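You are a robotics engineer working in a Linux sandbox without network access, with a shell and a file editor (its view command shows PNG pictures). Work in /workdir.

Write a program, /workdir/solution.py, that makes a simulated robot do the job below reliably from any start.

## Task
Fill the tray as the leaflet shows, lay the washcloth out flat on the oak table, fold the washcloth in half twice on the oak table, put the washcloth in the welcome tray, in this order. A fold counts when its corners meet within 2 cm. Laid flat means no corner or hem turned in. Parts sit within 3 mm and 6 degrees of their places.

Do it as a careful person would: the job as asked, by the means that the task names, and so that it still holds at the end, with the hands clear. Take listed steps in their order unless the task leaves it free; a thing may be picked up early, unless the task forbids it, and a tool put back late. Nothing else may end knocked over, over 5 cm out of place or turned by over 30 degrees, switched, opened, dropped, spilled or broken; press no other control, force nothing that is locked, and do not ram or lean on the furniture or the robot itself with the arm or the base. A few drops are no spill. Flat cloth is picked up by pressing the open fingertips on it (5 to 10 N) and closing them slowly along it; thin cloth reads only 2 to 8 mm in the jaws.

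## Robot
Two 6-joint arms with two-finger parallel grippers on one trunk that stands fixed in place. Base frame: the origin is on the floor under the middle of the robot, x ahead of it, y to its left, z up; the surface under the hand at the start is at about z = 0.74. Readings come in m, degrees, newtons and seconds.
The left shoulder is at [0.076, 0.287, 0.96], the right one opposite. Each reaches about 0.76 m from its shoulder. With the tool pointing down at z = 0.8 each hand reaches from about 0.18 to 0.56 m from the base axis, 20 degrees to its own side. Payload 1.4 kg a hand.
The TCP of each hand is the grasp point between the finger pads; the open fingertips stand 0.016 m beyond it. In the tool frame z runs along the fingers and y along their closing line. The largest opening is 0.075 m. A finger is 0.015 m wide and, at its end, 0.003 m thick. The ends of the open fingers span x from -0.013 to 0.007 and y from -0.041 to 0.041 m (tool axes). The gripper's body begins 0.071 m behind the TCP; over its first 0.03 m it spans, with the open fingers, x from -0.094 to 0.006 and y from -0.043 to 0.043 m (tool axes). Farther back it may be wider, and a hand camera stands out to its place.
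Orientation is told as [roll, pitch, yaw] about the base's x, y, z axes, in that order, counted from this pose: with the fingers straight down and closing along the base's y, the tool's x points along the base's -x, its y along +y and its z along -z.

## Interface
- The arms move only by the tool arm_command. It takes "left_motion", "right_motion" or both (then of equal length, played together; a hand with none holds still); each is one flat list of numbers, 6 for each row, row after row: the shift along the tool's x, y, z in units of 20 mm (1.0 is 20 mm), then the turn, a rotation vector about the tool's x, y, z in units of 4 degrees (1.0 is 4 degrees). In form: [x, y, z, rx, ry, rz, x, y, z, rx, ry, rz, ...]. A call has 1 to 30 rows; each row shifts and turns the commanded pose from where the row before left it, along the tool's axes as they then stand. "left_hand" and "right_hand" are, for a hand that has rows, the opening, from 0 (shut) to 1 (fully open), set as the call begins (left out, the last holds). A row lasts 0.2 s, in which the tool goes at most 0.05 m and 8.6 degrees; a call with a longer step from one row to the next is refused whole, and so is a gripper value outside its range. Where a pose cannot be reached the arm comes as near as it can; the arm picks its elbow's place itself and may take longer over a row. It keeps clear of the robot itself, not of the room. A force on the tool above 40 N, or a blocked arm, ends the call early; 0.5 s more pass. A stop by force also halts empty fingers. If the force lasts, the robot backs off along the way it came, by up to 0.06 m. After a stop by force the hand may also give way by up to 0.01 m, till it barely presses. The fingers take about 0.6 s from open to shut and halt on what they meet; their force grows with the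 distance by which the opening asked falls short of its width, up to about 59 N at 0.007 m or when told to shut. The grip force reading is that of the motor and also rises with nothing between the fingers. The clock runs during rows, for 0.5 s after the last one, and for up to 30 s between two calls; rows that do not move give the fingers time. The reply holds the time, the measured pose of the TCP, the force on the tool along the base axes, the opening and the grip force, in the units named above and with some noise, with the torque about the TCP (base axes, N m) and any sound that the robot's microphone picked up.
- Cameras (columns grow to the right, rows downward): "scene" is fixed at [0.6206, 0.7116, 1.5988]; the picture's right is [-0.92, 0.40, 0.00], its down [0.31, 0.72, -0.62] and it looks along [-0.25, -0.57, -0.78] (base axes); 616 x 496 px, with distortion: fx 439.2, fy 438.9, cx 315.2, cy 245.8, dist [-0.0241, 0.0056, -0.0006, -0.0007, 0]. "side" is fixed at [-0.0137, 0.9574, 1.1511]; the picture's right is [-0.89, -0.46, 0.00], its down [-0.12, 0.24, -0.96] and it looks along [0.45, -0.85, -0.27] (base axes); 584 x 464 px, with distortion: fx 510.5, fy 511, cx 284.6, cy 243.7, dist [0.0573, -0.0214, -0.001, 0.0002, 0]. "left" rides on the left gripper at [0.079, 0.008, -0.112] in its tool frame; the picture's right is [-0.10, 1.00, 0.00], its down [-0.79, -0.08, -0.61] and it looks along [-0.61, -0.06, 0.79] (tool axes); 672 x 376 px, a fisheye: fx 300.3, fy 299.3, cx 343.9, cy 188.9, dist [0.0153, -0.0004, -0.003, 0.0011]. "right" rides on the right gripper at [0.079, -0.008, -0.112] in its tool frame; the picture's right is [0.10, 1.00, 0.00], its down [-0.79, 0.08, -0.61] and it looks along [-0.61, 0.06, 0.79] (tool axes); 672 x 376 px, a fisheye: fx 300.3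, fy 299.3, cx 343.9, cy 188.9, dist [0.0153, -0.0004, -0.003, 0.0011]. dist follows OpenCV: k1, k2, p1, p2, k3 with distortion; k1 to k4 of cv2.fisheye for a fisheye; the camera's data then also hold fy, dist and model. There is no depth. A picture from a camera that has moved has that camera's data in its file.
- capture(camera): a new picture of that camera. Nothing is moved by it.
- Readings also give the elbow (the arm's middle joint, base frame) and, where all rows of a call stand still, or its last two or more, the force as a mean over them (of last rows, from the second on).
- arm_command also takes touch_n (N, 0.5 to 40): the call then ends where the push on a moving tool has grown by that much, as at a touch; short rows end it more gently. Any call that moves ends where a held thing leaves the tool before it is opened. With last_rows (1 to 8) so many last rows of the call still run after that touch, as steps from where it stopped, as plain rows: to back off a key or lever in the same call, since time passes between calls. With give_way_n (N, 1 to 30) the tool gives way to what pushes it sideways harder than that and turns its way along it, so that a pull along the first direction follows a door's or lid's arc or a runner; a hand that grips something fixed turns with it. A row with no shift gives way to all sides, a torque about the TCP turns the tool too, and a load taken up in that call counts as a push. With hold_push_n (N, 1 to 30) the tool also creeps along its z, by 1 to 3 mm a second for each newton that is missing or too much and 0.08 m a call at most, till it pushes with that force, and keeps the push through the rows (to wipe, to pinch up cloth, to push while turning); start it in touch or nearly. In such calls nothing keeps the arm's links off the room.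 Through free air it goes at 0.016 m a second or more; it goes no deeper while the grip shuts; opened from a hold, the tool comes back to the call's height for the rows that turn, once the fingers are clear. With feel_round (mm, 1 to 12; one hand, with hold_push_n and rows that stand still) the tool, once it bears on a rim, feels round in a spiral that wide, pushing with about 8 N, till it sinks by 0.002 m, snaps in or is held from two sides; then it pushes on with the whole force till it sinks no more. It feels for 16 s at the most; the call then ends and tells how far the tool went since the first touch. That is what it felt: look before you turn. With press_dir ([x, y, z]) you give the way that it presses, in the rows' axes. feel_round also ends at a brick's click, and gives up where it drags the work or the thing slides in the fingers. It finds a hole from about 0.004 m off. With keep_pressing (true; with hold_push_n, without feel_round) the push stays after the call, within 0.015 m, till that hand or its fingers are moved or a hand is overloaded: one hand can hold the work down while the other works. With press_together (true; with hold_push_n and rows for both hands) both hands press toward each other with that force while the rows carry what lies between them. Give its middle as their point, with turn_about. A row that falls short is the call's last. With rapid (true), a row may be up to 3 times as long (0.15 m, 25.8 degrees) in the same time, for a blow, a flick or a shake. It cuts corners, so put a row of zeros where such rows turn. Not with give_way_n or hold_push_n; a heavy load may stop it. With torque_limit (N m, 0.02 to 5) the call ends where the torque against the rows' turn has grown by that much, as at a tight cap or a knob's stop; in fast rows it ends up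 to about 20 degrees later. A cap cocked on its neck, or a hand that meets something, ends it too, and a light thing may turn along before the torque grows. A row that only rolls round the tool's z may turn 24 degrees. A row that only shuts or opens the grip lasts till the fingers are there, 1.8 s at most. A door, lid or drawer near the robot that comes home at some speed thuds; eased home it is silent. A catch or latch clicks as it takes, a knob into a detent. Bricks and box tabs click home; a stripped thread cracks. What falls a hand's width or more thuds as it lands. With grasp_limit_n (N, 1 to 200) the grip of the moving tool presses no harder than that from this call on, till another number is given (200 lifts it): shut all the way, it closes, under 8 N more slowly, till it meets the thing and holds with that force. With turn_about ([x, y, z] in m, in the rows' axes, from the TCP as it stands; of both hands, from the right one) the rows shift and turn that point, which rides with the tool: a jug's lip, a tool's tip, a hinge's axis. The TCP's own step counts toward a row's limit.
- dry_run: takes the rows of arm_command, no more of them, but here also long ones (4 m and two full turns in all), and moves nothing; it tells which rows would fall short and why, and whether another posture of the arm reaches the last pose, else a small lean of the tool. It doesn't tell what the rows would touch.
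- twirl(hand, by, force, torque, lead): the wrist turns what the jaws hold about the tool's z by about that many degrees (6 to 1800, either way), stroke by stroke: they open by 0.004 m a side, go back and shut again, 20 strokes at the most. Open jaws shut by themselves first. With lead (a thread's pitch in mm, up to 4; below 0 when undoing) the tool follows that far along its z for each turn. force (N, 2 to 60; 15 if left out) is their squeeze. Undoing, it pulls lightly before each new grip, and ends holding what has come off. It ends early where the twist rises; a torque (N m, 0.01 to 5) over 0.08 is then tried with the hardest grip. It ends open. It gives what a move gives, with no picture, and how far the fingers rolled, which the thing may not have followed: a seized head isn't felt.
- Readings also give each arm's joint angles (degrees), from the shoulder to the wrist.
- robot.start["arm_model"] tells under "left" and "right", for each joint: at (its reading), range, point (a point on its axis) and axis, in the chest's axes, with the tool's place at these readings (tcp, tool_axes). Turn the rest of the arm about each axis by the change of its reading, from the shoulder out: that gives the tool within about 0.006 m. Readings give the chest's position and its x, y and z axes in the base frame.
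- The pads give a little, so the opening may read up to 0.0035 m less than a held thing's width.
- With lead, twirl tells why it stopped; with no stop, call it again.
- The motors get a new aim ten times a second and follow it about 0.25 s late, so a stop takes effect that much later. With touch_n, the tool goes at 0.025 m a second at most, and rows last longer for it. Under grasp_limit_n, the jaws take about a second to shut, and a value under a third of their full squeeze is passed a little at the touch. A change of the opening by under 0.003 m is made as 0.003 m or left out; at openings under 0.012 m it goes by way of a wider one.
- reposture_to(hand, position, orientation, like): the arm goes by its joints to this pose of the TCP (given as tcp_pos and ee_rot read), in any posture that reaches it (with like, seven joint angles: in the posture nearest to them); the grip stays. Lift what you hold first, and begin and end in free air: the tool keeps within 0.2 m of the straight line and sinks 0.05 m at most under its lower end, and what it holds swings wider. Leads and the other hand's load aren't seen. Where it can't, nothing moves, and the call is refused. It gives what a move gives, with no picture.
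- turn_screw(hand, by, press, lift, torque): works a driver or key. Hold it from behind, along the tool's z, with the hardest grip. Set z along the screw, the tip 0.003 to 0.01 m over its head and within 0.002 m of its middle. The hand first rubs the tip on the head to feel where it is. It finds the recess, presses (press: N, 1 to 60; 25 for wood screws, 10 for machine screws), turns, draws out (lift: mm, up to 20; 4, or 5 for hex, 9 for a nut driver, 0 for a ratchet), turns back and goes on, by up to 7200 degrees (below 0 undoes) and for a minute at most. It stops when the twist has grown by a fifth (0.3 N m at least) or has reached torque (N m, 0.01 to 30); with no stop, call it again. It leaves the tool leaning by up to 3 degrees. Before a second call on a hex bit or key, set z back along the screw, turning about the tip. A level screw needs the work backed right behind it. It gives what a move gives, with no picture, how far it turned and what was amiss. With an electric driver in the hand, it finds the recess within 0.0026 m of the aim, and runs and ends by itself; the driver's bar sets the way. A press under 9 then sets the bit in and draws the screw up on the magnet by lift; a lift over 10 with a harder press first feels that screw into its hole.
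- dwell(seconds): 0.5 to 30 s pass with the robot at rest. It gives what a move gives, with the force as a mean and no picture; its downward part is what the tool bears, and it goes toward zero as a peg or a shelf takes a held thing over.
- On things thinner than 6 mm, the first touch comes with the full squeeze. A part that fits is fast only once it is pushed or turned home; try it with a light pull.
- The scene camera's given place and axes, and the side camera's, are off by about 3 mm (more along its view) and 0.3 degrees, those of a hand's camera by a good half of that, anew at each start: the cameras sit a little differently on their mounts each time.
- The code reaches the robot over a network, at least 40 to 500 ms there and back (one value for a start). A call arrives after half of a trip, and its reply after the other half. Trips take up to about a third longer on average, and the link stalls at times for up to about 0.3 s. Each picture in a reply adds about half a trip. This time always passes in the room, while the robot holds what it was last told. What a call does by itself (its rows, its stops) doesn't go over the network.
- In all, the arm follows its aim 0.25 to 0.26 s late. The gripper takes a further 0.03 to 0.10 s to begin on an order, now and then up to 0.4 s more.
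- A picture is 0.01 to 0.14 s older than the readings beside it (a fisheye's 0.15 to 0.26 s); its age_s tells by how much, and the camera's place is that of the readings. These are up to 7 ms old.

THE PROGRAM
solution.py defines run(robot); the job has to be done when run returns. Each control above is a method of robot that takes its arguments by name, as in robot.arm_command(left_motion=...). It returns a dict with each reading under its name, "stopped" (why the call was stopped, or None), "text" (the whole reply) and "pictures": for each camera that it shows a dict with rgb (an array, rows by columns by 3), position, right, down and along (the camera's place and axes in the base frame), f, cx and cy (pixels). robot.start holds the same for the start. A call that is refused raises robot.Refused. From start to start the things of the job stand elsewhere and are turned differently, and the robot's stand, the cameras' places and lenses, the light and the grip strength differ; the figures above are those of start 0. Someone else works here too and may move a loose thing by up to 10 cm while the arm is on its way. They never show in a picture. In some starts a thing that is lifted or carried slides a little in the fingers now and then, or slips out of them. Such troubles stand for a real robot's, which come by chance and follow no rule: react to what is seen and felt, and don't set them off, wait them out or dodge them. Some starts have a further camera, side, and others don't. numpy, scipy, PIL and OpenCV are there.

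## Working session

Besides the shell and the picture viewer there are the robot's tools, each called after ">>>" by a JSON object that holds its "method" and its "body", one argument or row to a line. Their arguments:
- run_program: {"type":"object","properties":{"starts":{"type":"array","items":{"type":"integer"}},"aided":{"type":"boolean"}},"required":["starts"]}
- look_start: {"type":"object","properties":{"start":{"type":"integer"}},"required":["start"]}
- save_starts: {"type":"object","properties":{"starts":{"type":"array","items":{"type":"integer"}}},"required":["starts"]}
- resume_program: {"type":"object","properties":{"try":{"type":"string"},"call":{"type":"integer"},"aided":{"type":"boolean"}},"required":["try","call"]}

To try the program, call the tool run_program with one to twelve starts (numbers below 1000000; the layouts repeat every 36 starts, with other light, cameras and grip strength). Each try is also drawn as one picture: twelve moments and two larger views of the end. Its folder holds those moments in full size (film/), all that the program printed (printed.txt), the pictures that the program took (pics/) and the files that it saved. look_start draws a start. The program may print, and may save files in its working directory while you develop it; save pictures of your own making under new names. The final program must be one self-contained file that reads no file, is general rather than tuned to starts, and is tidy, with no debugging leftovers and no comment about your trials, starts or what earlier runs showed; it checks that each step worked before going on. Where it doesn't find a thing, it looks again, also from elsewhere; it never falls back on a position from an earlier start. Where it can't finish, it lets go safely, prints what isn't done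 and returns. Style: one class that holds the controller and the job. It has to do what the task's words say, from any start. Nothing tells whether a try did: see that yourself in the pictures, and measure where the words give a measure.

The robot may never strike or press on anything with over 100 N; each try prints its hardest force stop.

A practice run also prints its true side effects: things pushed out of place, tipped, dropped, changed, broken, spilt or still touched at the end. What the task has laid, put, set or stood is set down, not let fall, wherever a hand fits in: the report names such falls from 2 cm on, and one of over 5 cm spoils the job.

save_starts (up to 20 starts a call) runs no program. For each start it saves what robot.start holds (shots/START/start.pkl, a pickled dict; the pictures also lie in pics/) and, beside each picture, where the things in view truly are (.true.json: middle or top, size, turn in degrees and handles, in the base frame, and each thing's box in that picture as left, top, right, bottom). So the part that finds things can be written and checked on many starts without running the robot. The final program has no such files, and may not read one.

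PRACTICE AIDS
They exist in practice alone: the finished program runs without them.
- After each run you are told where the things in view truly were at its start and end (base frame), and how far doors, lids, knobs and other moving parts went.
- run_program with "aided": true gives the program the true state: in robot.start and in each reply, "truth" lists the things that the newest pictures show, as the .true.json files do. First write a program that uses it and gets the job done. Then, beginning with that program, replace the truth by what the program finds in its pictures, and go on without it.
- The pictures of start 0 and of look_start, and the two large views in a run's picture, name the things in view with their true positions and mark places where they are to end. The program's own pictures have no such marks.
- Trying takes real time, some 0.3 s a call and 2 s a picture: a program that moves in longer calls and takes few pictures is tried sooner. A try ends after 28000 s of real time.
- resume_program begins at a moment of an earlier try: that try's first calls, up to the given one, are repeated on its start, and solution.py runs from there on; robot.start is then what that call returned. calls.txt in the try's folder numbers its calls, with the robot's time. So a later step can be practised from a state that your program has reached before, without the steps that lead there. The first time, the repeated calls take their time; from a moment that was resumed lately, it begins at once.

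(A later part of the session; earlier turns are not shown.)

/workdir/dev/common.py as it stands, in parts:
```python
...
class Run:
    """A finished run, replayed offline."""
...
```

```bash
cd /workdir/dev; sed -n 1,290p src/g_parts.py
```

```text
    # ------------------------------------------------------------------ keeping track of the parts

    def note(self, name, place, axes):
        """Remember where a part rests."""
        balls = PARTS[name]["balls"]
        posts = [(x, y, r, z + r) for (x, y, z), r in zip(place + balls[:, :3] @ axes.T, balls[:, 3])]
        self.things[name] = dict(place=place, axes=axes, posts=posts)

    def middle(self, name):
        thing = self.things[name]
        return thing["place"] + thing["axes"] @ PARTS[name]["balls"][:, :3].mean(0)

    def surroundings(self):
        """Patches of the table round the tray."""
        return [self.patch(self.tray_points([x, y, 0]), half, TABLE + 0.02) for x, y, half in (
            (0.02, 0.27, (0.13, 0.15)), (0.2, 0.27, (0.11, 0.15)), (0.22, 0.05, (0.09, 0.15)),
            (0.17, -0.13, (0.14, 0.09)), (-0.06, -0.16, (0.14, 0.06)))]

    def survey(self, views):
        """Look round the tray and note all parts that can be made out."""
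        views = views + [self.observe(HANDS, patch, 0.3, 15) for patch in self.surroundings()]
        views = [view for view in views if view is not None]
        for name in PARTS:
            found = self.find(views, name)
            if found and found[2] > SURE:
                self.note(name, *found[:2])

    def search(self, name):
        """Find a part anew, standing or fallen: first about where it was, then all round the tray."""
        clues = [self.things.pop(name)["place"]] if name in self.things else self.clues
        self.clues, views = [], []
        if "seat" in PARTS[name] and any(size((clue - self.seat(name)[0])[:2]) < 0.1 for clue in clues) and self.inspect_seat(name):
            return
        patches = [self.patch(clue, 0.11, TABLE + 0.02) for clue in clues * 2]
        for patch in patches + 2 * (self.surroundings() + [self.patch(self.tray, 0.14), self.patch((0.22, self.tray[1]), (0.06, 0.2))]):
            views.append(self.observe(HANDS, patch, 0.28, 15, views))
            views = [view for view in views if view is not None]
            found = self.find(views, name, fallen=True)
            if found and found[2] > SURE / 2:
                for _ in range(1 + (name == "vase")):
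                    closer = self.observe(HANDS, self.patch(found[0], 0.06, found[0][2] + 0.02), 0.22, 45, views[-1:], 1.0)
                    views += [closer] * (closer is not None)
                found = self.find(views, name, fallen=True)
                if found and found[2] > SURE:
                    return self.note(name, *found[:2])
        if "seat" not in PARTS[name] or not self.inspect_seat(name):
            raise RuntimeError(f"the {name} is not to be seen")

    def track(self, view, name, reach=12):
        """Correct a part's pose from a new picture; False if it is not about where it was."""
        thing = self.things[name]
        place, axes, match = self.fit_part([view], name, thing["place"], thing["axes"], self.resting(name, thing["axes"]),
                                           (reach, reach / 2, 4, 2.5, 2))
        if match > FAIR:
            self.note(name, spot(place, thing["place"][2]), turn(twist(axes @ thing["axes"].T) * UP) @ thing["axes"])
        return match > FAIR

    def track_tray(self, view, pivot, search=0.0):
        """Correct the tray's pose from a hand's picture, most exactly about a point of it; False if it does not match."""
        fit = self.fit_to_tray(view, search)
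        if fit is None:
            return False
        change = view["axes"] @ fit["axes"].T
        found = view["place"] + change @ (self.tray_points(pivot) - fit["place"])
        yaw = self.tray[2] + twist(change)[2]
        self.tray = np.r_[(found - turn([0, 0, yaw]) @ pivot)[:2], yaw]
        for name in self.seated:
            self.note(name, *self.seat(name))
        return True

    def refind_tray(self):
        """Look at the whole tray, which may have been moved."""
        views = []
        for _ in range(4):
            view = self.observe(HANDS, self.patch(self.tray, 0.17), 0.36, 15, views)
            if view is not None:
                views.append(view)
                if self.track_tray(view, np.zeros(3), 2):
                    return
                known, rough = self.tray, self.spot_tray(view)
                self.tray = known if rough is None else rough
                if self.track_tray(view, np.zeros(3), 4):
                    return
                self.tray = known
        raise RuntimeError("the tray cannot be made out")

    def seat(self, name):
        """The pose that a part is to have in the tray."""
        return self.tray_points(PARTS[name]["seat"]), turn([0, 0, self.tray[2] + np.pi / 2])

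    # ------------------------------------------------------------------ planning grasps

    def grasps(self, name, final):
        """Tool places and axes with which a part can be taken as it rests, its widths, the openings, and costs.

        A flower is held by its head for the vase and by its stem to be laid elsewhere. Skewed jaws turn a part as they shut.
        """
        part, place, axes = PARTS[name], self.things[name]["place"], self.things[name]["axes"]
        along, pitches = axes[:, 2], np.arange(-55, 46, 5)
        point, clear, options = place + (part["grip"] if along[2] > -0.9 else 0.011) * along, 0.003, []
        if part["square"]:
            points = place + part["mesh"].reshape(-1, 3) @ axes.T
            point, clear = spot(points.mean(0), points[:, 2].max() - 0.007), 0.012
            skews = [0] if final or name == "block" else (-22, -11, 0, 11, 22)
            for across, flip, skew in itertools.product(axes.T[abs(axes[2]) < 0.5], (90, -90), skews):
                opening = min(JAW, round(np.ptp(points @ toward(heading(across) + skew)) + 0.02, 3))
                options += [(point, facing(heading(across) + flip + skew, pitch), round(np.ptp(points @ across), 3), opening,
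                             abs(skew) / 15) for pitch in pitches]
        else:
            width = 0.041 if name == "flower" else 0.03
            yaws = range(0, 360, 10) if abs(along[2]) > 0.9 else heading(along) + np.array([0] if final else [0, 180])
            cost = name == "flower" and not final
            options = [(point, facing(yaw, pitch), width, width + 0.02, cost) for yaw in yaws for pitch in pitches]
            if abs(along[2]) < 0.9 and name != "flower" and not final:
                options += [(place + at * along, facing(yaw + skew, pitch), width, 0.05 + abs(skew) / 2000, 0.5 + abs(skew) / 10)
                            for at in (0.011, 0.024, 0.037) for yaw in yaws for skew in range(-30, 31, 15) for pitch in pitches]
        if name == "flower" and along[2] < 0.9 and not final:
            clear = 0.001
            for at, flip, pitch, roll in itertools.product((0.014, 0.024, 0.045), range(0, 360, 180 if along[2] > -0.9 else 90),
                                                           pitches[:-5], range(-45, 46, 15)):
                tool = turn(np.radians(roll) * along) @ facing(heading(along) + flip, pitch)
                rim = 0.022 * unit(along * (tool[:, 2] @ along) - tool[:, 2])
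                x, _, z = (((0.063 - at) * along + np.array([0 * rim, rim])) @ tool).T
                if (x > 0.012).all() or (x < 0.8 * z - 0.02).all() or (z > 0.022).all():
                    options += [(place + at * along, turn(np.radians(skew) * UP) @ tool, 0.005, 0.024 - abs(roll) / 15000,
                                 abs(roll) / 35 + abs(skew) / 30) for skew in range(-30, 31, 15)]
            for skew, pitch, roll in itertools.product(range(-30, 31, 15) if along[2] > -0.9 else [], range(-65, -34, 5), (-30, -15, 0, 15, 30)):
                tool = turn(np.radians(skew) * UP) @ turn(np.radians(roll) * along) @ facing(heading(along), pitch)
                back = turn(np.radians(skew) * UP) @ turn(np.radians(roll) * along) @ facing(heading(along) + 180, pitch)
                options += [(point + 0.004 * UP, axes, 0.041, 0.068, 3 + abs(skew) / 15 + abs(roll) / 30) for axes in (tool, back)]
                for side in (-1, 1):
                    tool = turn(np.radians(skew) * UP) @ facing(heading(along) + 90 * side, 0, -15 * side) @ turn([0, np.radians(pitch), 0])
                    options += [(point - 0.022 * tool[:, 2] + 0.002 * UP, tool, 0.005, 0.04, 3 + abs(skew) / 15)] * (roll == 0)
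        points, tools, widths, openings, costs = (np.array(column) for column in zip(*options))
        tips = (tools[:, 2, :1] * FINGER[:4, 0] + tools[:, 2, 2:] * FINGER[:4, 2]).min(1) - abs(tools[:, 2, 1]) * (openings / 2 + 0.003)
        back = np.clip((self.floor(self.middle(name)) + clear - points[:, 2] - tips) / -tools[:, 2, 2], 0, None)
        costs = costs + np.where(back < 0.012 + 0.003 * part["square"], 60 * back, np.inf)
        costs += abs(np.degrees(np.arcsin(tools[:, 2, 0])) + 25) / 60 * (abs(along[2]) > 0.9 or not final)
        return points - back[:, None] * tools[..., 2], tools, widths, openings, costs

    @staticmethod
    def retreat(tools):
        """The direction in which a tool comes to a grasp and leaves it."""
        return unit(0.35 * UP - tools[..., 2])

    def strain(self, hand, places, tools, opening, skip):
        """Cost of tool poses at the table, with the way there and up; infinite where they cannot be had."""
        shifts = np.stack([0 * places, 0.025 * self.retreat(tools), 0.05 * self.retreat(tools), 0 * places + 0.04 * UP])
        q = self.joints_for(hand, places + shifts, np.broadcast_to(tools, (4,) + tools.shape))
        slack = self.slack(hand, q).min(0)
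        cost = np.where(slack > 2.5, 1.5 * ramp(slack, 14, 2) ** 2 + (q[0, :, 4] - np.pi / 2) ** 2 + 0.1 * abs(q[0, :, 5]), np.inf)
        for width in np.unique(opening[np.isfinite(cost)]):
            some = np.isfinite(cost) & (opening == width)
            room = self.room(hand, q[:3, some], width, [*skip, "arm"], low=True).min(0)
            cost[some] += np.where(room > 0.001, 2 * ramp(room, 0.015, 0) ** 2, np.inf)
        return cost + 2 * ramp(tools[:, 2, 0], -0.7, -0.92)

    def plan(self, name, targets, hands=HANDS, final=False):
        """The easiest grasp that takes a part to one of these (place, axes, cost); None if none does."""
        place, axes = self.things[name]["place"], self.things[name]["axes"]
        places, tools, widths, openings, costs = self.grasps(name, final)
        ends, turns, extras = (np.array(column) for column in zip(*targets))
        changes, best, planting = turns @ axes.T, dict(cost=np.inf), name == "flower" and final
        for hand in hands:
            taking = costs + self.strain(hand, places, tools, openings, [name])
            good = np.argsort(taking)[:min(250, np.isfinite(taking).sum())]
            if len(good):
                g, t = (index.ravel() for index in np.meshgrid(good, np.arange(len(targets))))
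                there = ends[t] + (changes[t] @ (places[g] - place)[..., None])[..., 0]
                then = changes[t] @ tools[g]
                total = taking[g] + extras[t] + self.strain(hand, there, then, widths[g] + 2 * RELEASE * (1 + planting), [name] + ["vase"] * planting)
                if final:
                    total += ramp(abs(wrap(heading(then[:, :, 1].T) - 110)), 20, 120) * 4 + 4 * ramp(then[:, 2, 0], -0.25, 0.1)
                k = total.argmin()
                if total[k] < best["cost"]:
                    best = dict(cost=total[k], final=final, name=name, hand=hand, width=widths[g[k]], opening=openings[g[k]],
                                offset=(places[g[k]] - place) @ axes, tool=axes.T @ tools[g[k]], place=ends[t[k]], axes=turns[t[k]], then=then[k])
        return best if "hand" in best else None

    @staticmethod
    def turned(name, axes):
        """All axes of a part that count as the same as these."""
        if name == "soap":
            return [axes * signs for signs in ((1, 1, 1), (-1, -1, 1), (1, -1, -1), (-1, 1, -1))]
        return [axes @ turn(np.radians(yaw) * UP) for yaw in range(0, 360, 10)]

    def plan_to_seat(self, name):
        place, axes = self.seat(name)
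        flip = 0.024 * UP
        return self.plan(name, [(place + flip * (option[2, 2] < 0), option, 0) for option in self.turned(name, axes)], final=True)

    def plan_to_bay(self, name):
        """A plan that lays a part in the tray's bay, as near as can be to the way in which it is best taken for its seat."""
        part, now = PARTS[name], self.things[name]["axes"]
        local = part["mesh"].reshape(-1, 3)
        attitudes, targets = [now] + [np.eye(3)] * int(name != "flower" and now[2, 2] < 0.9), []
        if now[2, 2] < -0.9 and not part["square"]:
            attitudes = [turn(np.radians(105 if name == "flower" else 90) * toward(way)) @ now for way in range(0, 360, 30)]
        for x, y in itertools.product((-0.09, -0.045), (-0.045, 0.045, -0.155)):
            middle = self.tray_points([x, y, BAY_FLOOR * (y > -0.1)])
            if self.gap(middle, [name]) < 0.045:
                continue
            out = heading(middle - self.arm["right"]["base"])
            for axes, yaw in itertools.product(attitudes, range(0, 360, 15)):
                axes = turn(np.radians(yaw) * UP) @ axes
                standing = axes[2, 2] > 0.9
                lengthwise = axes[:, 0 if part["square"] else 2]
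                cost = abs(wrap(heading(lengthwise) - out - 90, 180)) / 15 * (lengthwise[2] < 0.9)
                cost += 3 * (not standing and name != "flower") + 5 * size(middle[:2] - self.arm["right"]["base"][:2]) + 3 * (y < -0.1)
                points = local @ axes.T
                targets.append((middle - spot((points.max(0) + points.min(0)) / 2, points[:, 2].min()), axes, cost))
        return self.plan(name, targets) if targets else None

    # ------------------------------------------------------------------ taking and setting down

    def clear_pose(self, hand, place, axes, way=UP, below=0.0):
        """The first pose along a way from this one in which the hand and its load are above the clutter."""
        for far in np.arange(0.05, 0.3, 0.01):
            there = place + far * way
            if there[2] - max(below, 0.03) > TABLE + CLUTTER + 0.005:
                tool = self.eased(hand, there, axes, JAW)
                if self.room(hand, self.joints_for(hand, there, tool), JAW, ["arm"]) > 0.01:
                    return there, tool
        raise RuntimeError(f"no room over the table for the {hand} hand")

    def take(self, plan):
        """Grasp and lift a part as planned; False, with the hand clear again, if it is not where it was thought to be."""
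        name, hand = plan["name"], plan["hand"]

        def grasp():
            thing = self.things[name]
            return thing["place"] + thing["axes"] @ plan["offset"], thing["axes"] @ plan["tool"]

        planned, tool = grasp()
        way = self.retreat(tool)
        self.park(OTHER[hand])
        self.travel(hand, self.joints_for(hand, *self.clear_pose(hand, planned, tool, way)), plan["opening"])
        if not self.track(self.look(hand), name) or size(grasp()[0] - planned) > 0.015:
            return False
        place, tool = grasp()
        self.steer(hand, [(place + 0.045 * way, tool)], 0.02)
        if not self.track(self.look(hand), name) or size(grasp()[0] - planned) > 0.015:
            self.rise(hand)
            return False
        place, tool = grasp()
        self.steer(hand, [(place + 0.01 * way, tool), (place, tool)], 0.015)
        self.settle(hand, place, tool, 0.0015, 2)
        self.hold_still([hand], 2, 0.0, grasp_limit_n=12 if name == "flower" else 45)
        place, tool = self.pose(hand)
        self.squeeze(name, place, tool)
        thing = self.things[name]
        leeway = self.resting(name, thing["axes"], 0.0015) * [1, 1, 3, 1, 1, 0.3]
        found, axes, match = self.fit_part([self.look(hand)], name, thing["place"], thing["axes"], leeway, (8, 6, 4, 2.5, 2))
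        if match < FAIR:
            found, axes = thing["place"], thing["axes"]
        self.load = dict(name=name, hand=hand, width=self.width(hand), place=(found - place) @ tool, axes=tool.T @ axes,
                         origin=dict(name=name, hand=hand, place=spot(found, thing["place"][2]), axes=axes, then=tool))
        self.busy.add(hand)
        if not max(plan["width"] - 0.008, 0.001) < self.width(hand) < plan["width"] + 0.007:
            self.release(plan["opening"])
            return False
        place, tool = self.goal(hand)
        self.steer(hand, [(place + 0.035 * UP, tool)], 0.012)
        self.steer(hand, [self.clear_pose(hand, place, tool, below=self.hang())], 0.02)
        del self.things[name]
        return True

    def squeeze(self, name, place, tool):
        """Note a part where shut jaws leave it: square to them and midway between them."""
        found, axes, across = self.things[name]["place"], self.things[name]["axes"], tool[:, 1]
        level = [axis for axis in (axes.T if PARTS[name]["square"] else axes.T[2:]) if abs(axis[2]) < 0.5]
        if level:
            along = min(level + [np.cross(UP, level[0])], key=lambda axis: abs(unit(axis) @ across))
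            spin = turn(-np.arctan(along @ across / (np.cross(UP, along) @ across)) * UP)
            found, axes = place + spin @ (found - place), spin @ axes
        centre = found + axes[:, 2] * (PARTS[name]["grip"] if name == "flower" else PARTS[name]["balls"][:, 2].mean())
        self.note(name, found - spot(across, 0) * ((centre - place) @ across) / size(across[:2]) ** 2, axes)

    def load_pose(self, place, tool):
        """Pose of the held part for a pose of the tool."""
        return place + tool @ self.load["place"], tool @ self.load["axes"]

    def hang(self):
        """How far the held part reaches from the TCP."""
        return size(self.load["place"]) + 0.01

    def fit_load(self, views):
        """Pose of the held part in the room and its match, from its hand's picture and any others."""
        name, (place, tool) = self.load["name"], views[0]["tool"]
```

```bash
cd /workdir/dev; sed -n 290,560p src/g_parts.py; cat cv.py; cat common.py
```

```text
        name, (place, tool) = self.load["name"], views[0]["tool"]
        found, axes = self.load_pose(place, tool)

        def fit(drop, shift, swing, slide, reaches):
            leeway = np.kron(np.eye(2), tool) * [shift, 0.0007, shift, swing / 2, swing, swing / 2]
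            leeway[:3, 3:] = np.cross(leeway[3:, 3:].T, found + axes @ PARTS[name]["balls"][:, :3].mean(0) - place).T
            return self.fit_part(views, name, found - drop * UP, axes, np.c_[leeway, [0, 0, slide, 0, 0, 0]], reaches)

        if len(views) > 1:
            return fit(0, 0.004, 0.05, 0.005, (8, 6, 4, 2.5, 2))
        firm = fit(0, 0.001, 0.015, 0.001, (6, 4, 2.5, 2))
        slid = max((fit(drop, 0.001, 0.05, 0.005, (16, 10, 6, 4, 2.5, 2)) for drop in (0, 0.008, 0.016, -0.008)), key=lambda trial: trial[2])
        return slid if slid[2] > firm[2] + 0.1 else firm

    def check_load(self, *views):
        """Correct the part's pose in the jaws, in which it may have slid."""
        load, (place, tool) = self.load, views[0]["tool"]
        found, axes, match = self.fit_load(views)
        if match < FAIR / len(views) or self.width(load["hand"]) < load["width"] / 2:
            raise RuntimeError(f"the {load['name']} has slipped")
        load["place"], load["axes"] = (found - place) @ tool, tool.T @ axes

    def tool_for(self, place, axes, tool):
        """The tool pose near these tool axes that gives the held part this pose; a round part keeps its spin."""
        held = tool @ self.load["axes"]
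        if PARTS[self.load["name"]]["square"]:
            tool = axes @ self.load["axes"].T
        else:
            tool = turn(np.cross(held[:, 2], axes[:, 2])) @ tool
        return place - tool @ self.load["place"], tool

    def carry(self, hand, place, tool, watch=True):
        """Bring the held part over a pose of the tool, and see that it is still in the jaws."""
        self.travel(hand, self.joints_for(hand, *self.clear_pose(hand, place, tool, below=self.hang())), step=0.03, below=self.hang())
        view = self.look(hand)
        if watch:
            self.check_load(view)
        return view

    def release(self, opening=0.0):
        """Open the jaws a little and take the hand away from what it held."""
        hand, name, width = self.load["hand"], self.load["name"], self.width(self.load["hand"])
        place, tool = self.pose(hand)
        self.note(name, *self.load_pose(place, tool))
        self.load = None
        self.busy.discard(hand)
        self.steer(hand, [(place + 0.3 * (self.goal(hand)[0] - place), tool)])
        self.hold_still([hand], 1, max(opening, width + 2 * RELEASE + 0.001))
        self.steer(hand, [(self.goal(hand)[0] + 0.045 * self.retreat(tool), tool)], 0.012)
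        view = self.look(hand)
        self.rise(hand)
        return view

    def rise(self, hand):
        """Take an empty hand above the clutter."""
        if self.room(hand, self.joints(hand), skip=["arm"]) < 0.005:
            place, tool = self.goal(hand)
            self.steer(hand, [self.clear_pose(hand, place - 0.03 * UP, tool)])

    def withdraw(self, hands=HANDS):
        """Take empty hands above the clutter, by way of a step aside if they are in each other's way."""
        for hand in hands:
            for _ in range(3):
                try:
                    self.rise(hand)
                    break
                except RuntimeError:
                    place, tool = self.goal(hand)
                    place = place + [0.015 * np.sign(0.4 - place[0]), -0.03 * self.arm[hand]["side"], 0.015]
                    self.move(hand, place, self.eased(hand, place, tool))

    def set_down(self, plan, watch=True):
        """Stand or lay the held part on a level face."""
        hand, name = plan["hand"], plan["name"]
        self.carry(hand, *self.tool_for(plan["place"], plan["axes"], plan["then"]), watch)
        place, tool = self.tool_for(plan["place"], plan["axes"], plan["then"])
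        self.steer(hand, [(place + 0.03 * UP, tool), (place + 0.015 * UP, tool), (place + 0.006 * UP, tool)], 0.025)
        self.sink(hand, self.pose(hand)[0][2] - place[2] + 0.002)
        view = self.release()
        self.note(name, spot(self.things[name]["place"], plan["place"][2]), plan["axes"])
        self.track(view, name)

    def mouth(self, view, name):
        """Where a picture shows the opening of a part's seat; None if it does not."""
        point = self.tray_points(spot(PARTS[name]["seat"], PARTS[name]["rim"]))
        if name == "flower":
            _, shift, depth = self.mark(view, "vase", *self.seat("vase"), 2.5 / size(point - view["place"]))
            return self.on_level(view, self.project(view, point) + shift, point[2]) if depth > MARKED else None
        fit = self.fit_to_tray(view, 1)
        return None if fit is None else self.on_level(view, self.project(fit, point), point[2])

    def line_up(self, helped):
        """Measure the held part against the opening under it, if helped also from the side; returns that opening."""
        hand, name = self.load["hand"], self.load["name"]
        view = self.look(hand)
        self.check_load(view)
        self.track_tray(view, spot(PARTS[name]["seat"], TRAY_TOP))
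        mouth = self.mouth(view, name)
        if mouth is None:
            raise RuntimeError(f"the place of the {name} is not to be seen")
        side = helped and self.observe([OTHER[hand]], self.patch(mouth, 0.04, mouth[2] + 0.005), 0.2, 52, [view], 1.2)
        seen = self.mouth(side, name) if side else None
        if seen is not None:
            self.check_load(self.look(hand), dict(side, place=side["place"] + mouth - seen))
        return mouth

    def home_in(self, hand, place, tool, point):
        """Come down to a pose, always from the same side so that the joints' friction repeats, until a point of the tool is there."""
        aside = 0.005 * toward(heading(place - self.arm[hand]["base"]) - 90 * self.arm[hand]["side"])
        aim = place - 0.001 * UP
        for _ in range(5):
            self.steer(hand, [(aim + 0.012 * UP + aside, tool), (aim + 0.005 * UP, tool), (aim, tool)], 0.02)
            there, axes = self.pose(hand)
            miss = place + tool @ point - there - axes @ point
            self.say("   miss", miss * 1000)
            if size(miss[:2]) < 0.0008 and abs(miss[2]) < 0.003:
                return
            aim = aim + miss

    def sink(self, hand, depth):
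        place, tool = self.goal(hand)
        self.steer(hand, [(place - depth * UP, tool)], 0.005)

    def insert(self, plan):
        """Lower the held part into its seat and let go; a part that lands on the rim is lifted and lined up anew."""
        hand, name = plan["hand"], plan["name"]
        seat = np.array(PARTS[name]["seat"])
        rim, flip = spot(seat, PARTS[name]["rim"]), (plan["place"][2] - TABLE - seat[2]) * UP
        spin = turn([0, 0, -self.tray[2]]) @ plan["axes"]

        def tool_at(point):
            return self.tool_for(point + flip, turn([0, 0, self.tray[2]]) @ spin, plan["then"])

        for _ in range(3):
            known = self.tray
            if not self.track_tray(self.carry(hand, *tool_at(self.tray_points(seat))), rim, 2):
                self.refind_tray()
            if size(self.tray[:2] - known[:2]) < 0.012:
                break
        mouth = self.tray_points(rim)
        for attempt, nearer in enumerate((1, 1.5, 3, -1, 0.5, 4.5)):
            self.steer(hand, [tool_at(mouth + 0.015 * UP)], 0.02)
            mouth = self.line_up(attempt > 0 or name in ("vase", "flower"))
            place, tool = tool_at(mouth + 0.004 * UP)
            place += nearer * (0.0005 if name == "flower" else 0.001) * unit(spot(tool[:, 0], 0))
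            self.home_in(hand, place, tool, self.load["place"])
            self.sink(hand, self.pose(hand)[0][2] - place[2] + min(0.015, 0.005 + rim[2] - seat[2]))
            found, axes, match = self.fit_load([self.look(hand)])
            miss = found - flip - mouth
            self.say("insert", name, attempt, "at", miss * 1000, np.degrees(np.arccos(abs(axes[2, 2]))), match)
            if miss[2] < -0.0045 and size(miss[:2]) < 0.006 and abs(axes[2, 2]) > 0.98:
                break
            self.sink(hand, -0.02)
            self.check_load(self.look(hand))
        else:
            raise RuntimeError(f"the {name} does not go into its place")
        bottom = tool_at(self.tray_points(seat))[0][2]
        for _ in range(2):
            if self.pose(hand)[0][2] > bottom + 0.001:
                self.sink(hand, self.pose(hand)[0][2] - bottom + 0.002)
        self.say("left", self.pose(hand)[0][2] - bottom)
        return self.release(plan["opening"] - 0.004 if name == "flower" else 0)

    def inspect_seat(self, name, view=None):
        """Look for a part in or on its seat, upright or cocked, from two sides unless a given picture shows it home."""
        place, axes = self.seat(name)
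        if view is not None:
            self.note(name, *self.fit_part([view], name, place, axes, self.resting(name, axes, 0.001, 0.003), (14, 8, 4, 2.5, 2))[:2])
            if name != "flower" and self.sits(name) and self.shows([view], name, **self.things[name]):
                return True
            self.note(name, place, axes)
        views = []
        for slant in (55, 25):
            views.append(self.observe(HANDS, self.patch(place, 0.05, TABLE + 0.05), 0.2, slant, views, 1.0))
            views = [self.fit_to_tray(view, 1) or view for view in views if view is not None]
        mouth = spot(place, TABLE + PARTS[name]["rim"])
        starts = [(place, axes), (mouth, axes)] + [
            (place if name == "flower" else mouth - 0.004 * UP, turn(lean * toward(way)) @ axes)
            for lean in ((0.1,) if name == "flower" else (0.25, 0.5)) for way in range(0, 360, 45)]
        trials = [self.fit_part(views, name, *start, self.resting(name, axes, 0.002, 0.004), (14, 8, 4, 2.5, 2)) for start in starts]
        found = max(trials, key=lambda trial: trial[2] + 0.05 * (trial is trials[0]))
        self.say("inspect", name, found[2], (found[0] - place) * 1000, np.degrees(np.arccos(found[1][2, 2])))
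        self.things.pop(name, None)
        if self.shows(views, name, *found[:2]):
            self.note(name, *found[:2])
        return name in self.things

    def shows(self, views, name, place, axes, **_):
        """Whether pictures bear out a pose of a part."""
        if name == "vase" and max((self.mark(view, name, place, axes, 4)[2] for view in views), default=0) < MARKED:
            return False
        return self.fit_part(views, name, place, axes, self.resting(name, axes) / 10, (2,))[2] > FAIR

    def sits(self, name):
        """Whether a part was last seen in its seat."""
        place, axes = self.seat(name)
        thing = self.things[name]
        off = self.middle(name) - place - axes @ PARTS[name]["balls"][:, :3].mean(0)
        return size(off[:2]) < 0.004 and abs(off[2]) < 0.005 and abs(thing["axes"][2, 2]) > np.cos(np.radians(5))

    def recover(self):
        """After a mishap: put back whatever is still held, and take the hands clear of the table."""
        if self.load:
            hand, origin = self.load["hand"], self.load["origin"]
            self.clues = [self.pose(hand)[0], origin["place"]]
            if self.width(hand) > max(self.load["width"] / 2, 0.001):
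                try:
                    self.sink(hand, -np.clip(TABLE + CLUTTER + self.hang() - self.goal(hand)[0][2], 0, None))
                    self.set_down(origin, watch=False)
                except RuntimeError:
                    if self.load:
                        place, axes = self.load_pose(*self.goal(hand))
                        height = (place + PARTS[self.load["name"]]["mesh"] @ axes.T)[..., 2].min() - self.floor(place)
                        self.move(hand, self.goal(hand)[0] - max(height - 0.002, 0.001) * UP, step=0.008)
                        self.release()
        self.load = None
        self.busy.clear()
        self.withdraw()

    def choose(self, name, earlier=()):
        """The next plan for a part: to its seat if that is easy once the earlier parts are seated, else to the bay."""
        things = dict(self.things)
        for other in earlier:
            self.note(other, *self.seat(other))
        direct = self.plan_to_seat(name)
        self.things = things
        if direct is not None and direct["cost"] < (5 if self.floor(self.middle(name)) > TABLE else 2.5):
            return direct
        return self.plan_to_bay(name) or direct

    def fill(self, name, earlier=()):
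        """Get a part into its seat; while earlier parts are to come first, only to where they will not be in its way."""
        lost = name not in self.things
        for _ in range(self.patience):
            try:
                if lost:
                    self.search(name)
                if self.sits(name):
                    self.seated.append(name)
                    return self.note(name, *self.seat(name))
                plan = self.choose(name, earlier)
                if earlier and (plan is None or plan["final"]):
                    return
                if plan is None:
                    self.say("no plan", name)
                    break
                self.say("plan", name, plan["final"], plan["hand"], plan["cost"], "pitch", np.degrees(np.arcsin(plan["then"][2, 0])), "yaw", heading(-plan["then"][:, 0]))
                lost = not self.take(plan)
                if not lost and not plan["final"]:
                    self.set_down(plan)
                elif not lost:
                    lost = not self.inspect_seat(name, self.insert(plan))
                    self.clues = [self.seat(name)[0]] * lost
            except RuntimeError as trouble:
                self.say(trouble)
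                self.recover()
                lost = True
        if not earlier:
            raise RuntimeError(f"the {name} is not in its place")

    def fill_tray(self):
        order = [name for name in PARTS if "seat" in PARTS[name]]
        for k in range(len(order) - 1, 0, -1):
            self.fill(order[k], order[:k])
        for name in order:
            self.fill(name)
# cloth views: python3 cv.py RUN[,RUN..] -> ortho mosaics at each report with an outline
import sys
from common import *
import job as jb
ims=[]; cols=0
rows=[]
for name in sys.argv[1].split(','):
    R=Run(name); H=R.H; row=[]
    for e in R.log:
        if 'outline' in e and (len(sys.argv)<3 or e['report'] in sys.argv[2].split(',')):
            vs=[R.view(n) for n in e['cloth_views']]
            c=e['outline'].mean(0); half=.2; cell=.0016
            g=H.level_grid((c[0]-half,c[1]-half),(c[0]+half-1e-9,c[1]+half-1e-9),.744,cell)[::-1,::-1]
            acc=0;w=1e-12
            for v in vs:
                px=H.project(v,g); k=(H.sample(v['free'],px)>.99)*jb.unit(v['place']-g)[...,2]**16
                acc=acc+k[...,None]*H.sample(v['rgb'],px); w=w+k
            im=np.ascontiguousarray((acc/w[...,None]).clip(0,255).astype(np.uint8))
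            for p in e['outline'][::2]: im[min(max(opix(p,c,half,cell)[1],0),im.shape[0]-1),min(max(opix(p,c,half,cell)[0],0),im.shape[1]-1)]=(0,255,0)
            for t in H.tips(e['outline']): cv2.line(im,opix(t['point'],c,half,cell),opix(t['point']+.02*jb.toward(t['inward']),c,half,cell),(0,0,255),1)
            for k,p in enumerate(e['corners']): cv2.circle(im,opix(p,c,half,cell),4,(255,255,0),1)
            row.append(label(im,f"{name.split('start')[-1]}:{e['n']} {e['report']}"))
    rows.append(row)
cols=min(max(len(r) for r in rows),6)
for r in rows: ims+=r+[np.zeros((1,1,3),np.uint8)]*(-len(r)%cols)
save('a.png',grid(ims,cols))
import pickle, json, numpy as np, cv2, glob, os
def start(i): return pickle.load(open(f'/workdir/shots/{i}/start.pkl','rb'))
def truth(i):
    d={}
    for f in sorted(glob.glob(f'/workdir/shots/{i}/pics/*.true.json')):
        for t in json.load(open(f))['things']:
            k=t['name']+(' top' if 'top' in t else '')
            d.setdefault(k,t)
    return d
def save(name,rgb): cv2.imwrite('/workdir/v/'+name,cv2.cvtColor(np.ascontiguousarray(rgb).astype(np.uint8),cv2.COLOR_RGB2BGR))
def grid(ims,cols):
    h=max(i.shape[0] for i in ims); w=max(i.shape[1] for i in ims)
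    rows=(len(ims)+cols-1)//cols
    g=np.zeros((rows*h,cols*w,3),np.uint8)
    for k,i in enumerate(ims):
        if i.ndim==2: i=np.dstack([i]*3)
        g[k//cols*h:k//cols*h+i.shape[0],k%cols*w:k%cols*w+i.shape[1]]=i
    return g
def label(im,s,p=(4,16)):
    im=np.ascontiguousarray(im).copy()
    cv2.putText(im,str(s),p,cv2.FONT_HERSHEY_SIMPLEX,0.55,(0,0,0),3);cv2.putText(im,str(s),p,cv2.FONT_HERSHEY_SIMPLEX,0.55,(255,255,0),1);return im
def pic(run,name):
    b=f'/workdir/runs/{run}/pics/{name}'
    d=json.load(open(b+'.json'))
    for k in ('position','right','down','along','dist'): d[k]=np.array(d[k],float)
    d['rgb']=cv2.cvtColor(cv2.imread(b+'.png'),cv2.COLOR_BGR2RGB)
    return d
def picnames(run,cam=''):
    return sorted(os.path.basename(f)[:-4] for f in glob.glob(f'/workdir/runs/{run}/pics/*{cam}.png'))
class Fake:
    def __init__(s,st): s.start=st
def job(i):
    import job as jb
    return jb.Housekeeper(Fake(start(i)))
np.set_printoptions(linewidth=200,suppress=True,precision=3)
class Run:
    """A finished run, replayed offline."""
    def __init__(s,name):
        import job as jb
        if not os.path.isdir(f'/workdir/runs/{name}'): name=os.path.basename(sorted(glob.glob(f'/workdir/runs/{name}*'))[-1])
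        s.name=name; d=pickle.load(open(f'/workdir/runs/{name}/log.pkl','rb')); s.log=d['log']; s.state=d['state']
        s.H=jb.Housekeeper(Fake(d['start'])); s.H.__dict__.update({k:v for k,v in d['state'].items() if k in ('flaw','tray','things','sightings','arm','mount','backdrop')})
        caps=[e for e in s.log if e['kind']=='capture']
        names=sorted(picnames(name),key=lambda n:int(n.split('_')[0]))
        for e,n in zip(caps[::-1],names[::-1]): e['file']=n
        s.looks=[e for e in caps if 'camera' in e]
        T=[t for t in d['start'].get('truth') or [] if t['name']=='welcome tray' and 'top' in t]
        s.true_tray=np.array(T[0]['top'][:2])+[.047,0] if T else None
    def own(s,p,tray=None):
        if s.true_tray is None: s.true_tray=np.array(truth(int(s.name.split('start')[1].split('_')[0])%36)['welcome tray top']['top'][:2])+[.047,0]
        return s.H.tray_points(np.array(p,float)-[*s.true_tray,.74],tray)
    def view(s,e,final=False):
        if isinstance(e,int): e=[x for x in s.looks if x['n']<=e][-1]
        p=pic(s.name,e['file']); assert e['file'].endswith(e['camera']); p.setdefault('model','pinhole')
        if e['width'] is not None: p['width']=e['width']
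        s.H.flaw=s.state['flaw'] if final else e['flaw']
        if 'mind' in e: s.H.__dict__.update(__import__('copy').deepcopy(e['mind']))
        v=s.H.view_of(e['camera'],p); v['n']=e['n']; v['tag']=e['tag']; v['truth']=e['truth']; return v
    def views(s,f=lambda e:True,final=False): return [s.view(e,final) for e in s.looks if f(e)]
def mark(H,v,pts,col=(255,255,0),im=None,r=3,k=1):
    im=v['rgb'].copy() if im is None else im
    for p in H.project(v,np.array(pts,float).reshape(-1,3)): cv2.circle(im,(int((p[0]+.5)*k),int((p[1]+.5)*k)),r,col,1)
    return im
def ortho(H,v,c,half,cell,z=0.742):
    g=H.level_grid((c[0]-half,c[1]-half),(c[0]+half-1e-9,c[1]+half-1e-9),z,cell)[::-1,::-1]
    px=H.project(v,g); im=H.sample(v['rgb'],px)*np.where(H.sample(v['free'],px)>.99,1,.3)[...,None]
    return np.ascontiguousarray(im.clip(0,255).astype(np.uint8))
def opix(p,c,half,cell): return (int((c[1]+half-p[1])/cell),int((c[0]+half-p[0])/cell))
```

View /workdir/v/a.png

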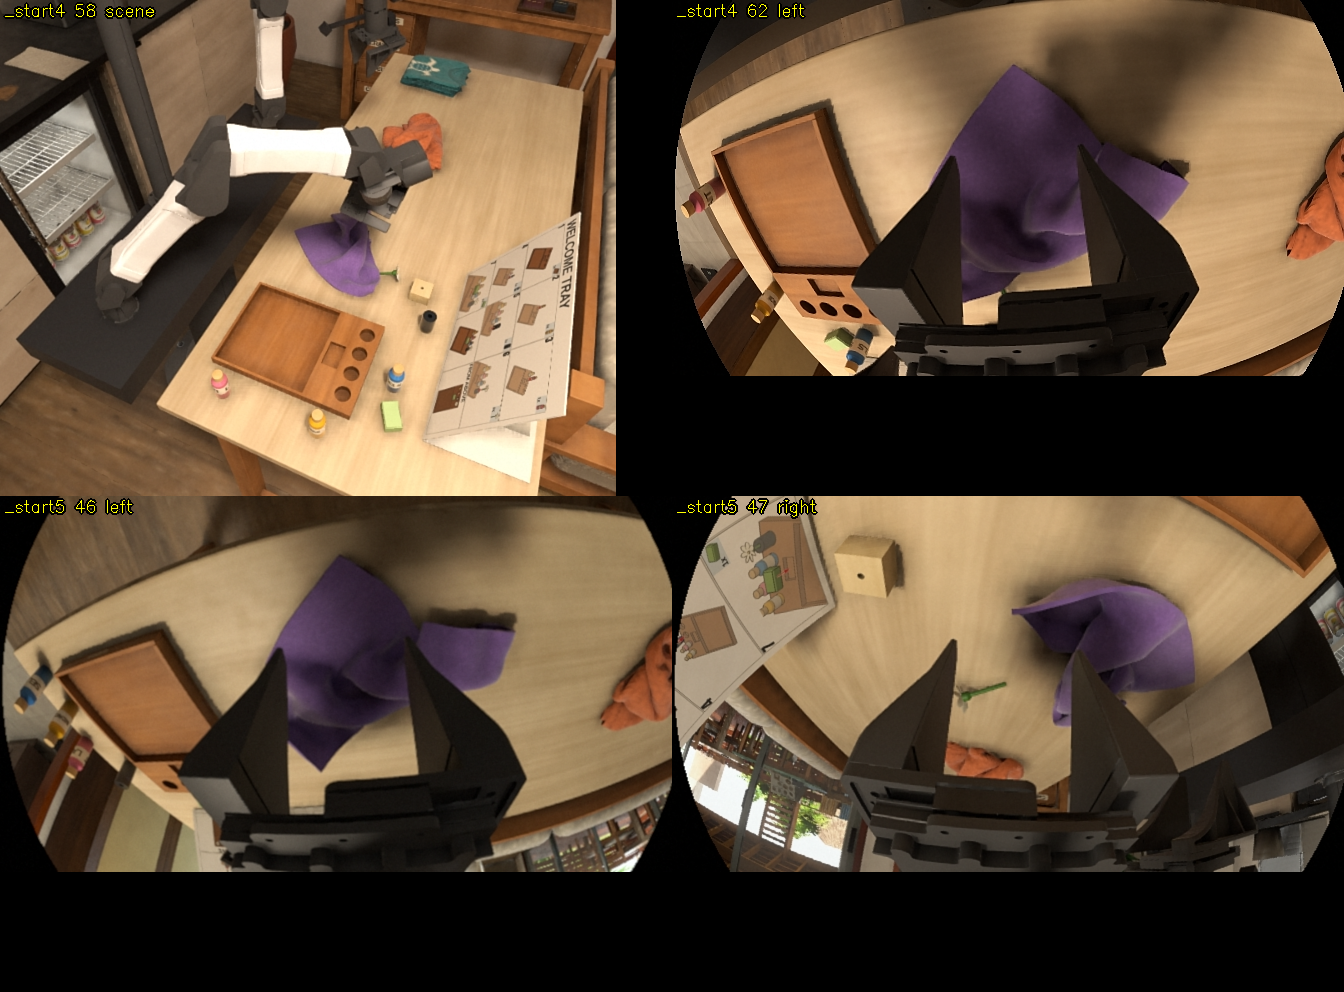

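```bash
cd /workdir/dev; ls /workdir/runs | grep 023; for s in 4 5 19; do echo == $s; cut -c1-210 /workdir/runs/023_start$s/notes.txt; done
```

```text
023_start0
023_start1
023_start12
023_start17
023_start19
023_start28
023_start34
023_start4
023_start5
023_start7
023_start8
023_start9
== 4
[37 t=79] edge 0.182 -0.2018 [0.3735 0.1174 0.74  ]
[42 t=86] seen False open 0.34 area 0.3243 [[330, 261, 3], [366, 159, 3], [408, 43, 3], [215, 191, 3]]
[42 t=86] hems 1.8/99.0 3.2/3.7 5.5/3.2 6.9/7.0 7.0/3.7 11.1/0.7
[42 t=86] nudge [ 0.0859 -0.042   0.    ]
[49 t=110] pinched [3.5]
[58 t=130] seen False open 0.44 area 0.429 [[335, 260, 3], [425, 139, 3], [471, 17, 3], [231, 123, 3]]
[58 t=130] hems 3.3/3.8 4.0/4.7 4.4/2.6 6.0/5.5 6.1/4.0 9.9/1.1
[58 t=130] spread -1 [234. 123.  -2. -45.] [483.  14. 104.   0.]
[63 t=146] the washcloth's corner is not where it was
[74 t=174] seen False open 0.44 area 0.4264 [[335, 260, 3], [425, 139, 3], [471, 17, 3], [231, 123, 3]]
[74 t=174] hems 3.0/4.1 3.8/4.6 4.6/3.0 6.2/5.5 6.6/3.9 10.0/1.4
[74 t=174] spread -1 [235. 121.   1. -45.] [481.  16. 107.  -0.]
[78 t=185] the washcloth's corner is not where it was
[86 t=205] seen False open 0.44 area 0.4361 [[335, 260, 3], [425, 139, 3], [471, 17, 3], [231, 123, 3]]
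[86 t=205] hems 3.0/3.8 4.9/4.8 5.2/2.5 5.8/4.1 6.5/5.3 10.9/1.4
[86 t=205] spread -1 [236. 121.   0. -45.] [488.  16. 107.   0.]
[90 t=216] the washcloth's corner is not where it was
[101 t=243] seen False open 0.44 area 0.4287 [[335, 260, 3], [425, 139, 3], [471, 17, 3], [231, 123, 3]]
[101 t=243] hems 3.6/4.1 4.7/2.6 5.6/4.5 6.0/5.5 7.2/3.8 10.5/1.2
[101 t=243] spread -1 [234. 123.  13. -30.] [477.  14. 121.  15.]
[105 t=256] the washcloth's corner is not where it was
[113 t=271] seen False open 0.44 area 0.4341 [[335, 260, 3], [425, 139, 3], [471, 17, 3], [231, 123, 3]]
[113 t=271] hems 3.2/3.8 3.8/4.8 4.4/2.6 5.7/4.1 5.8/5.4 10.0/1.4
[113 t=271] spread -1 [234. 123.  -2. -45.] [489.  14. 106.   0.]
[117 t=280] the washcloth's corner is not where it was
== 5
[37 t=73] edge 0.284 -0.204 [0.4605 0.03   0.74  ]
[43 t=101] seen False open 0.38 area 0.377 [[394, 138, 3], [468, 66, 3], [552, -50, 44], [308, 20, 3]]
[43 t=101] hems 3.6/3.0 3.9/6.6 4.7/5.6 5.7/1.9 6.7/3.2 10.6/1.8
[43 t=101] spread -1 [311.  20.  -4. -45.] [559. -72.  98.  15.]
[47 t=111] the washcloth's corner is not where it was
[56 t=127] seen False open 0.38 area 0.3756 [[394, 138, 3], [468, 66, 3], [552, -50, 44], [308, 20, 3]]
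[56 t=127] hems 2.0/4.1 3.0/5.5 4.5/4.4 5.8/2.0 6.2/3.2 9.1/2.5
[56 t=127] spread -1 [312.  22.  -2. -45.] [552. -49. 104. -15.]
[60 t=136] the washcloth's corner is not where it was
[69 t=158] seen False open 0.38 area 0.3835 [[394, 138, 3], [468, 66, 3], [552, -50, 44], [308, 20, 3]]
[69 t=158] hems 2.3/2.9 3.5/5.5 4.5/4.4 6.0/99.0 6.7/99.0 9.1/1.4
[69 t=158] spread -1 [313.  20. -14. -60.] [560. -73. 140.  30.]
[73 t=171] the washcloth's corner is not where it was
[82 t=190] seen False open 0.38 area 0.3668 [[394, 138, 3], [468, 66, 3], [552, -50, 44], [308, 20, 3]]
[82 t=190] hems 2.4/3.8 3.4/6.3 4.2/5.0 5.6/99.0 5.1/2.5 9.5/1.4
[82 t=190] spread -1 [311.  20.   1. -45.] [568. -64.  83. -15.]
[86 t=200] the washcloth's corner is not where it was
[94 t=218] seen False open 0.38 area 0.3959 [[394, 138, 3], [468, 66, 3], [552, -50, 44], [308, 20, 3]]
[94 t=218] hems 3.1/5.4 3.5/5.6 4.3/4.4 6.4/2.0 7.2/3.2 9.6/2.9
[94 t=218] spread -1 [313.  22.  -1. -45.] [568. -55. 105. -15.]
[98 t=231] the washcloth's corner is not where it was
[107 t=253] seen False open 0.38 area 0.3824 [[394, 138, 3], [468, 66, 3], [552, -50, 44], [308, 20, 3]]
[107 t=253] hems 1.9/3.8 4.3/5.6 5.3/4.4 6.5/2.0 7.1/99.0 9.5/2.4
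[107 t=253] spread -1 [311.  20. -17. -60.] [560. -61. 147.  30.]
[115 t=277] pinched [3.7, 6.3]
[115 t=277] a straight move is beyond the right arm
== 19
[37 t=78] edge 0.162 -0.2026 [0.3735 0.1105 0.74  ]
[43 t=108] seen False open 0.25 area 0.234 [[382, 260, 3], [385, 159, 3], [433, 66, 5], [295, 241, 16]]
[43 t=108] hems 3.4/3.5 3.8/4.5 4.2/2.7 4.3/5.4 6.1/6.2 6.8/99.0
[43 t=108] spread -1 [258. 217.  20. -15.] [425.  69. 130.  30.]
[51 t=141] pinched [7.3, 6.8]
[53 t=147] taut 0.1964
[66 t=180] seen False open 0.83 area 0.8205 [[448, 289, 8], [508, -2, 3], [219, -1, 3], [268, 224, 16]]
[66 t=180] hems 1.5/6.3 1.9/4.8 2.3/2.6 3.0/2.9 8.1/1.5 9.0/8.9
[66 t=180] spread -1 [222. 228. -27. -30.] [224. -31.  68.  60.]
[74 t=201] pinched [6.6, 6.2]
[76 t=208] taut 0.2223
[87 t=246] seen False open 0.84 area 0.8207 [[445, 289, 8], [500, -3, 3], [216, 15, 3], [273, 225, 8]]
[87 t=246] hems 1.1/6.1 2.1/4.6 2.4/3.1 2.9/3.8 8.1/1.6 8.1/8.7
[87 t=246] spread 1 [447. 286.  56.  45.] [498.  -2.  80.  75.]
[95 t=271] pinched [2.9, 3.7]
[100 t=281] the washcloth is no longer held as it was: stopped in row 3 (left hand): the held thing left the tool; the commanded pose is now the measured one
[110 t=300] seen False open 0.27 area 0.2661 [[376, 55, 3], [331, -21, 50], [323, -89, 18], [389, 25, 3]]
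[110 t=300] hems 3.0/6.5 4.8/99.0 5.3/99.0 5.8/99.0 5.8/7.1 6.5/99.0
[110 t=300] spread 1 [414.  58. -36. -88.] [ 357. -137.   40.  105.]
[119 t=330] pinched [0.0, 4.2]
[119 t=330] the fingers have not caught the washcloth
[130 t=354] seen False open 0.27 area 0.259 [[373, 53, 3], [327, -10, 52], [320, -83, 13], [388, 24, 3]]
[130 t=354] hems 2.9/6.7 5.2/99.0 5.3/99.0 6.6/99.0 5.8/99.0 6.9/6.6
[130 t=354] spread 1 [413.  58.  82.  30.] [ 354. -135.   53.  113.]
[138 t=374] pinched [3.7, 5.7]
[147 t=391] taut 0.2898
[159 t=427] seen False open 0.65 area 0.6492 [[267, 177, 3], [423, -67, 11], [467, -40, 3], [501, 232, 3]]
[159 t=427] hems 2.3/2.9 2.7/3.4 2.8/4.8 6.7/1.6 7.4/4.6 9.0/99.0
[159 t=427] spread -1 [268. 176. -27. -45.] [425. -71.  69.  15.]
[167 t=450] pinched [4.4, 5.1000000000000005]
[170 t=457] taut 0.2398
```

```bash
cd /workdir/dev; cat > t44.py <<'E'
from common import *
R=Run('023_start28')
for e in R.log:
    if 'report' in e: print(e['report'], {k:v for k,v in e['truth']['washcloth'].items() if k not in('box','name')})
E
python3 t44.py | cut -c1-420 | sed -n '3,4p;7p;10p;13p'; python3 cv.py 023_start0,023_start17,023_start34,023_start8
```

```text
seen {'centre': [0.459, 0.016, 0.744], 'corners': [[0.609, 0.156, 0.743], [0.317, 0.167, 0.743], [0.301, -0.118, 0.746], [0.588, -0.133, 0.759]], 'top_z': 0.767, 'own_corners': [[0.609, 0.156, 0.743], [0.588, -0.133, 0.759], [0.301, -0.118, 0.746], [0.317, 0.167, 0.743]], 'lies_open': 0.95}
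pinched {'centre': [0.44, 0.016, 0.745], 'corners': [[0.589, 0.156, 0.743], [0.336, 0.166, 0.763], [0.323, -0.124, 0.747], [0.571, -0.137, 0.743]], 'top_z': 0.778, 'own_corners': [[0.589, 0.156, 0.743], [0.571, -0.137, 0.743], [0.317, -0.117, 0.757], [0.336, 0.166, 0.763]], 'lies_open': 0.92}
pinched {'centre': [0.447, 0.006, 0.748], 'corners': [[0.527, 0.144, 0.757], [0.385, 0.154, 0.758], [0.382, -0.138, 0.757], [0.499, -0.141, 0.751]], 'top_z': 0.775, 'own_corners': [[0.517, 0.153, 0.743], [0.491, -0.139, 0.743], [0.499, -0.141, 0.751], [0.527, 0.144, 0.757]], 'lies_open': 0.47}
pinched {'centre': [0.452, 0.073, 0.758], 'corners': [[0.533, 0.134, 0.755], [0.378, 0.132, 0.758], [0.389, 0.022, 0.767], [0.507, 0.003, 0.771]], 'top_z': 0.795, 'own_corners': [[0.509, 0.137, 0.743], [0.523, 0.123, 0.765], [0.533, 0.134, 0.755], [0.521, 0.129, 0.749]], 'lies_open': 0.21}
```

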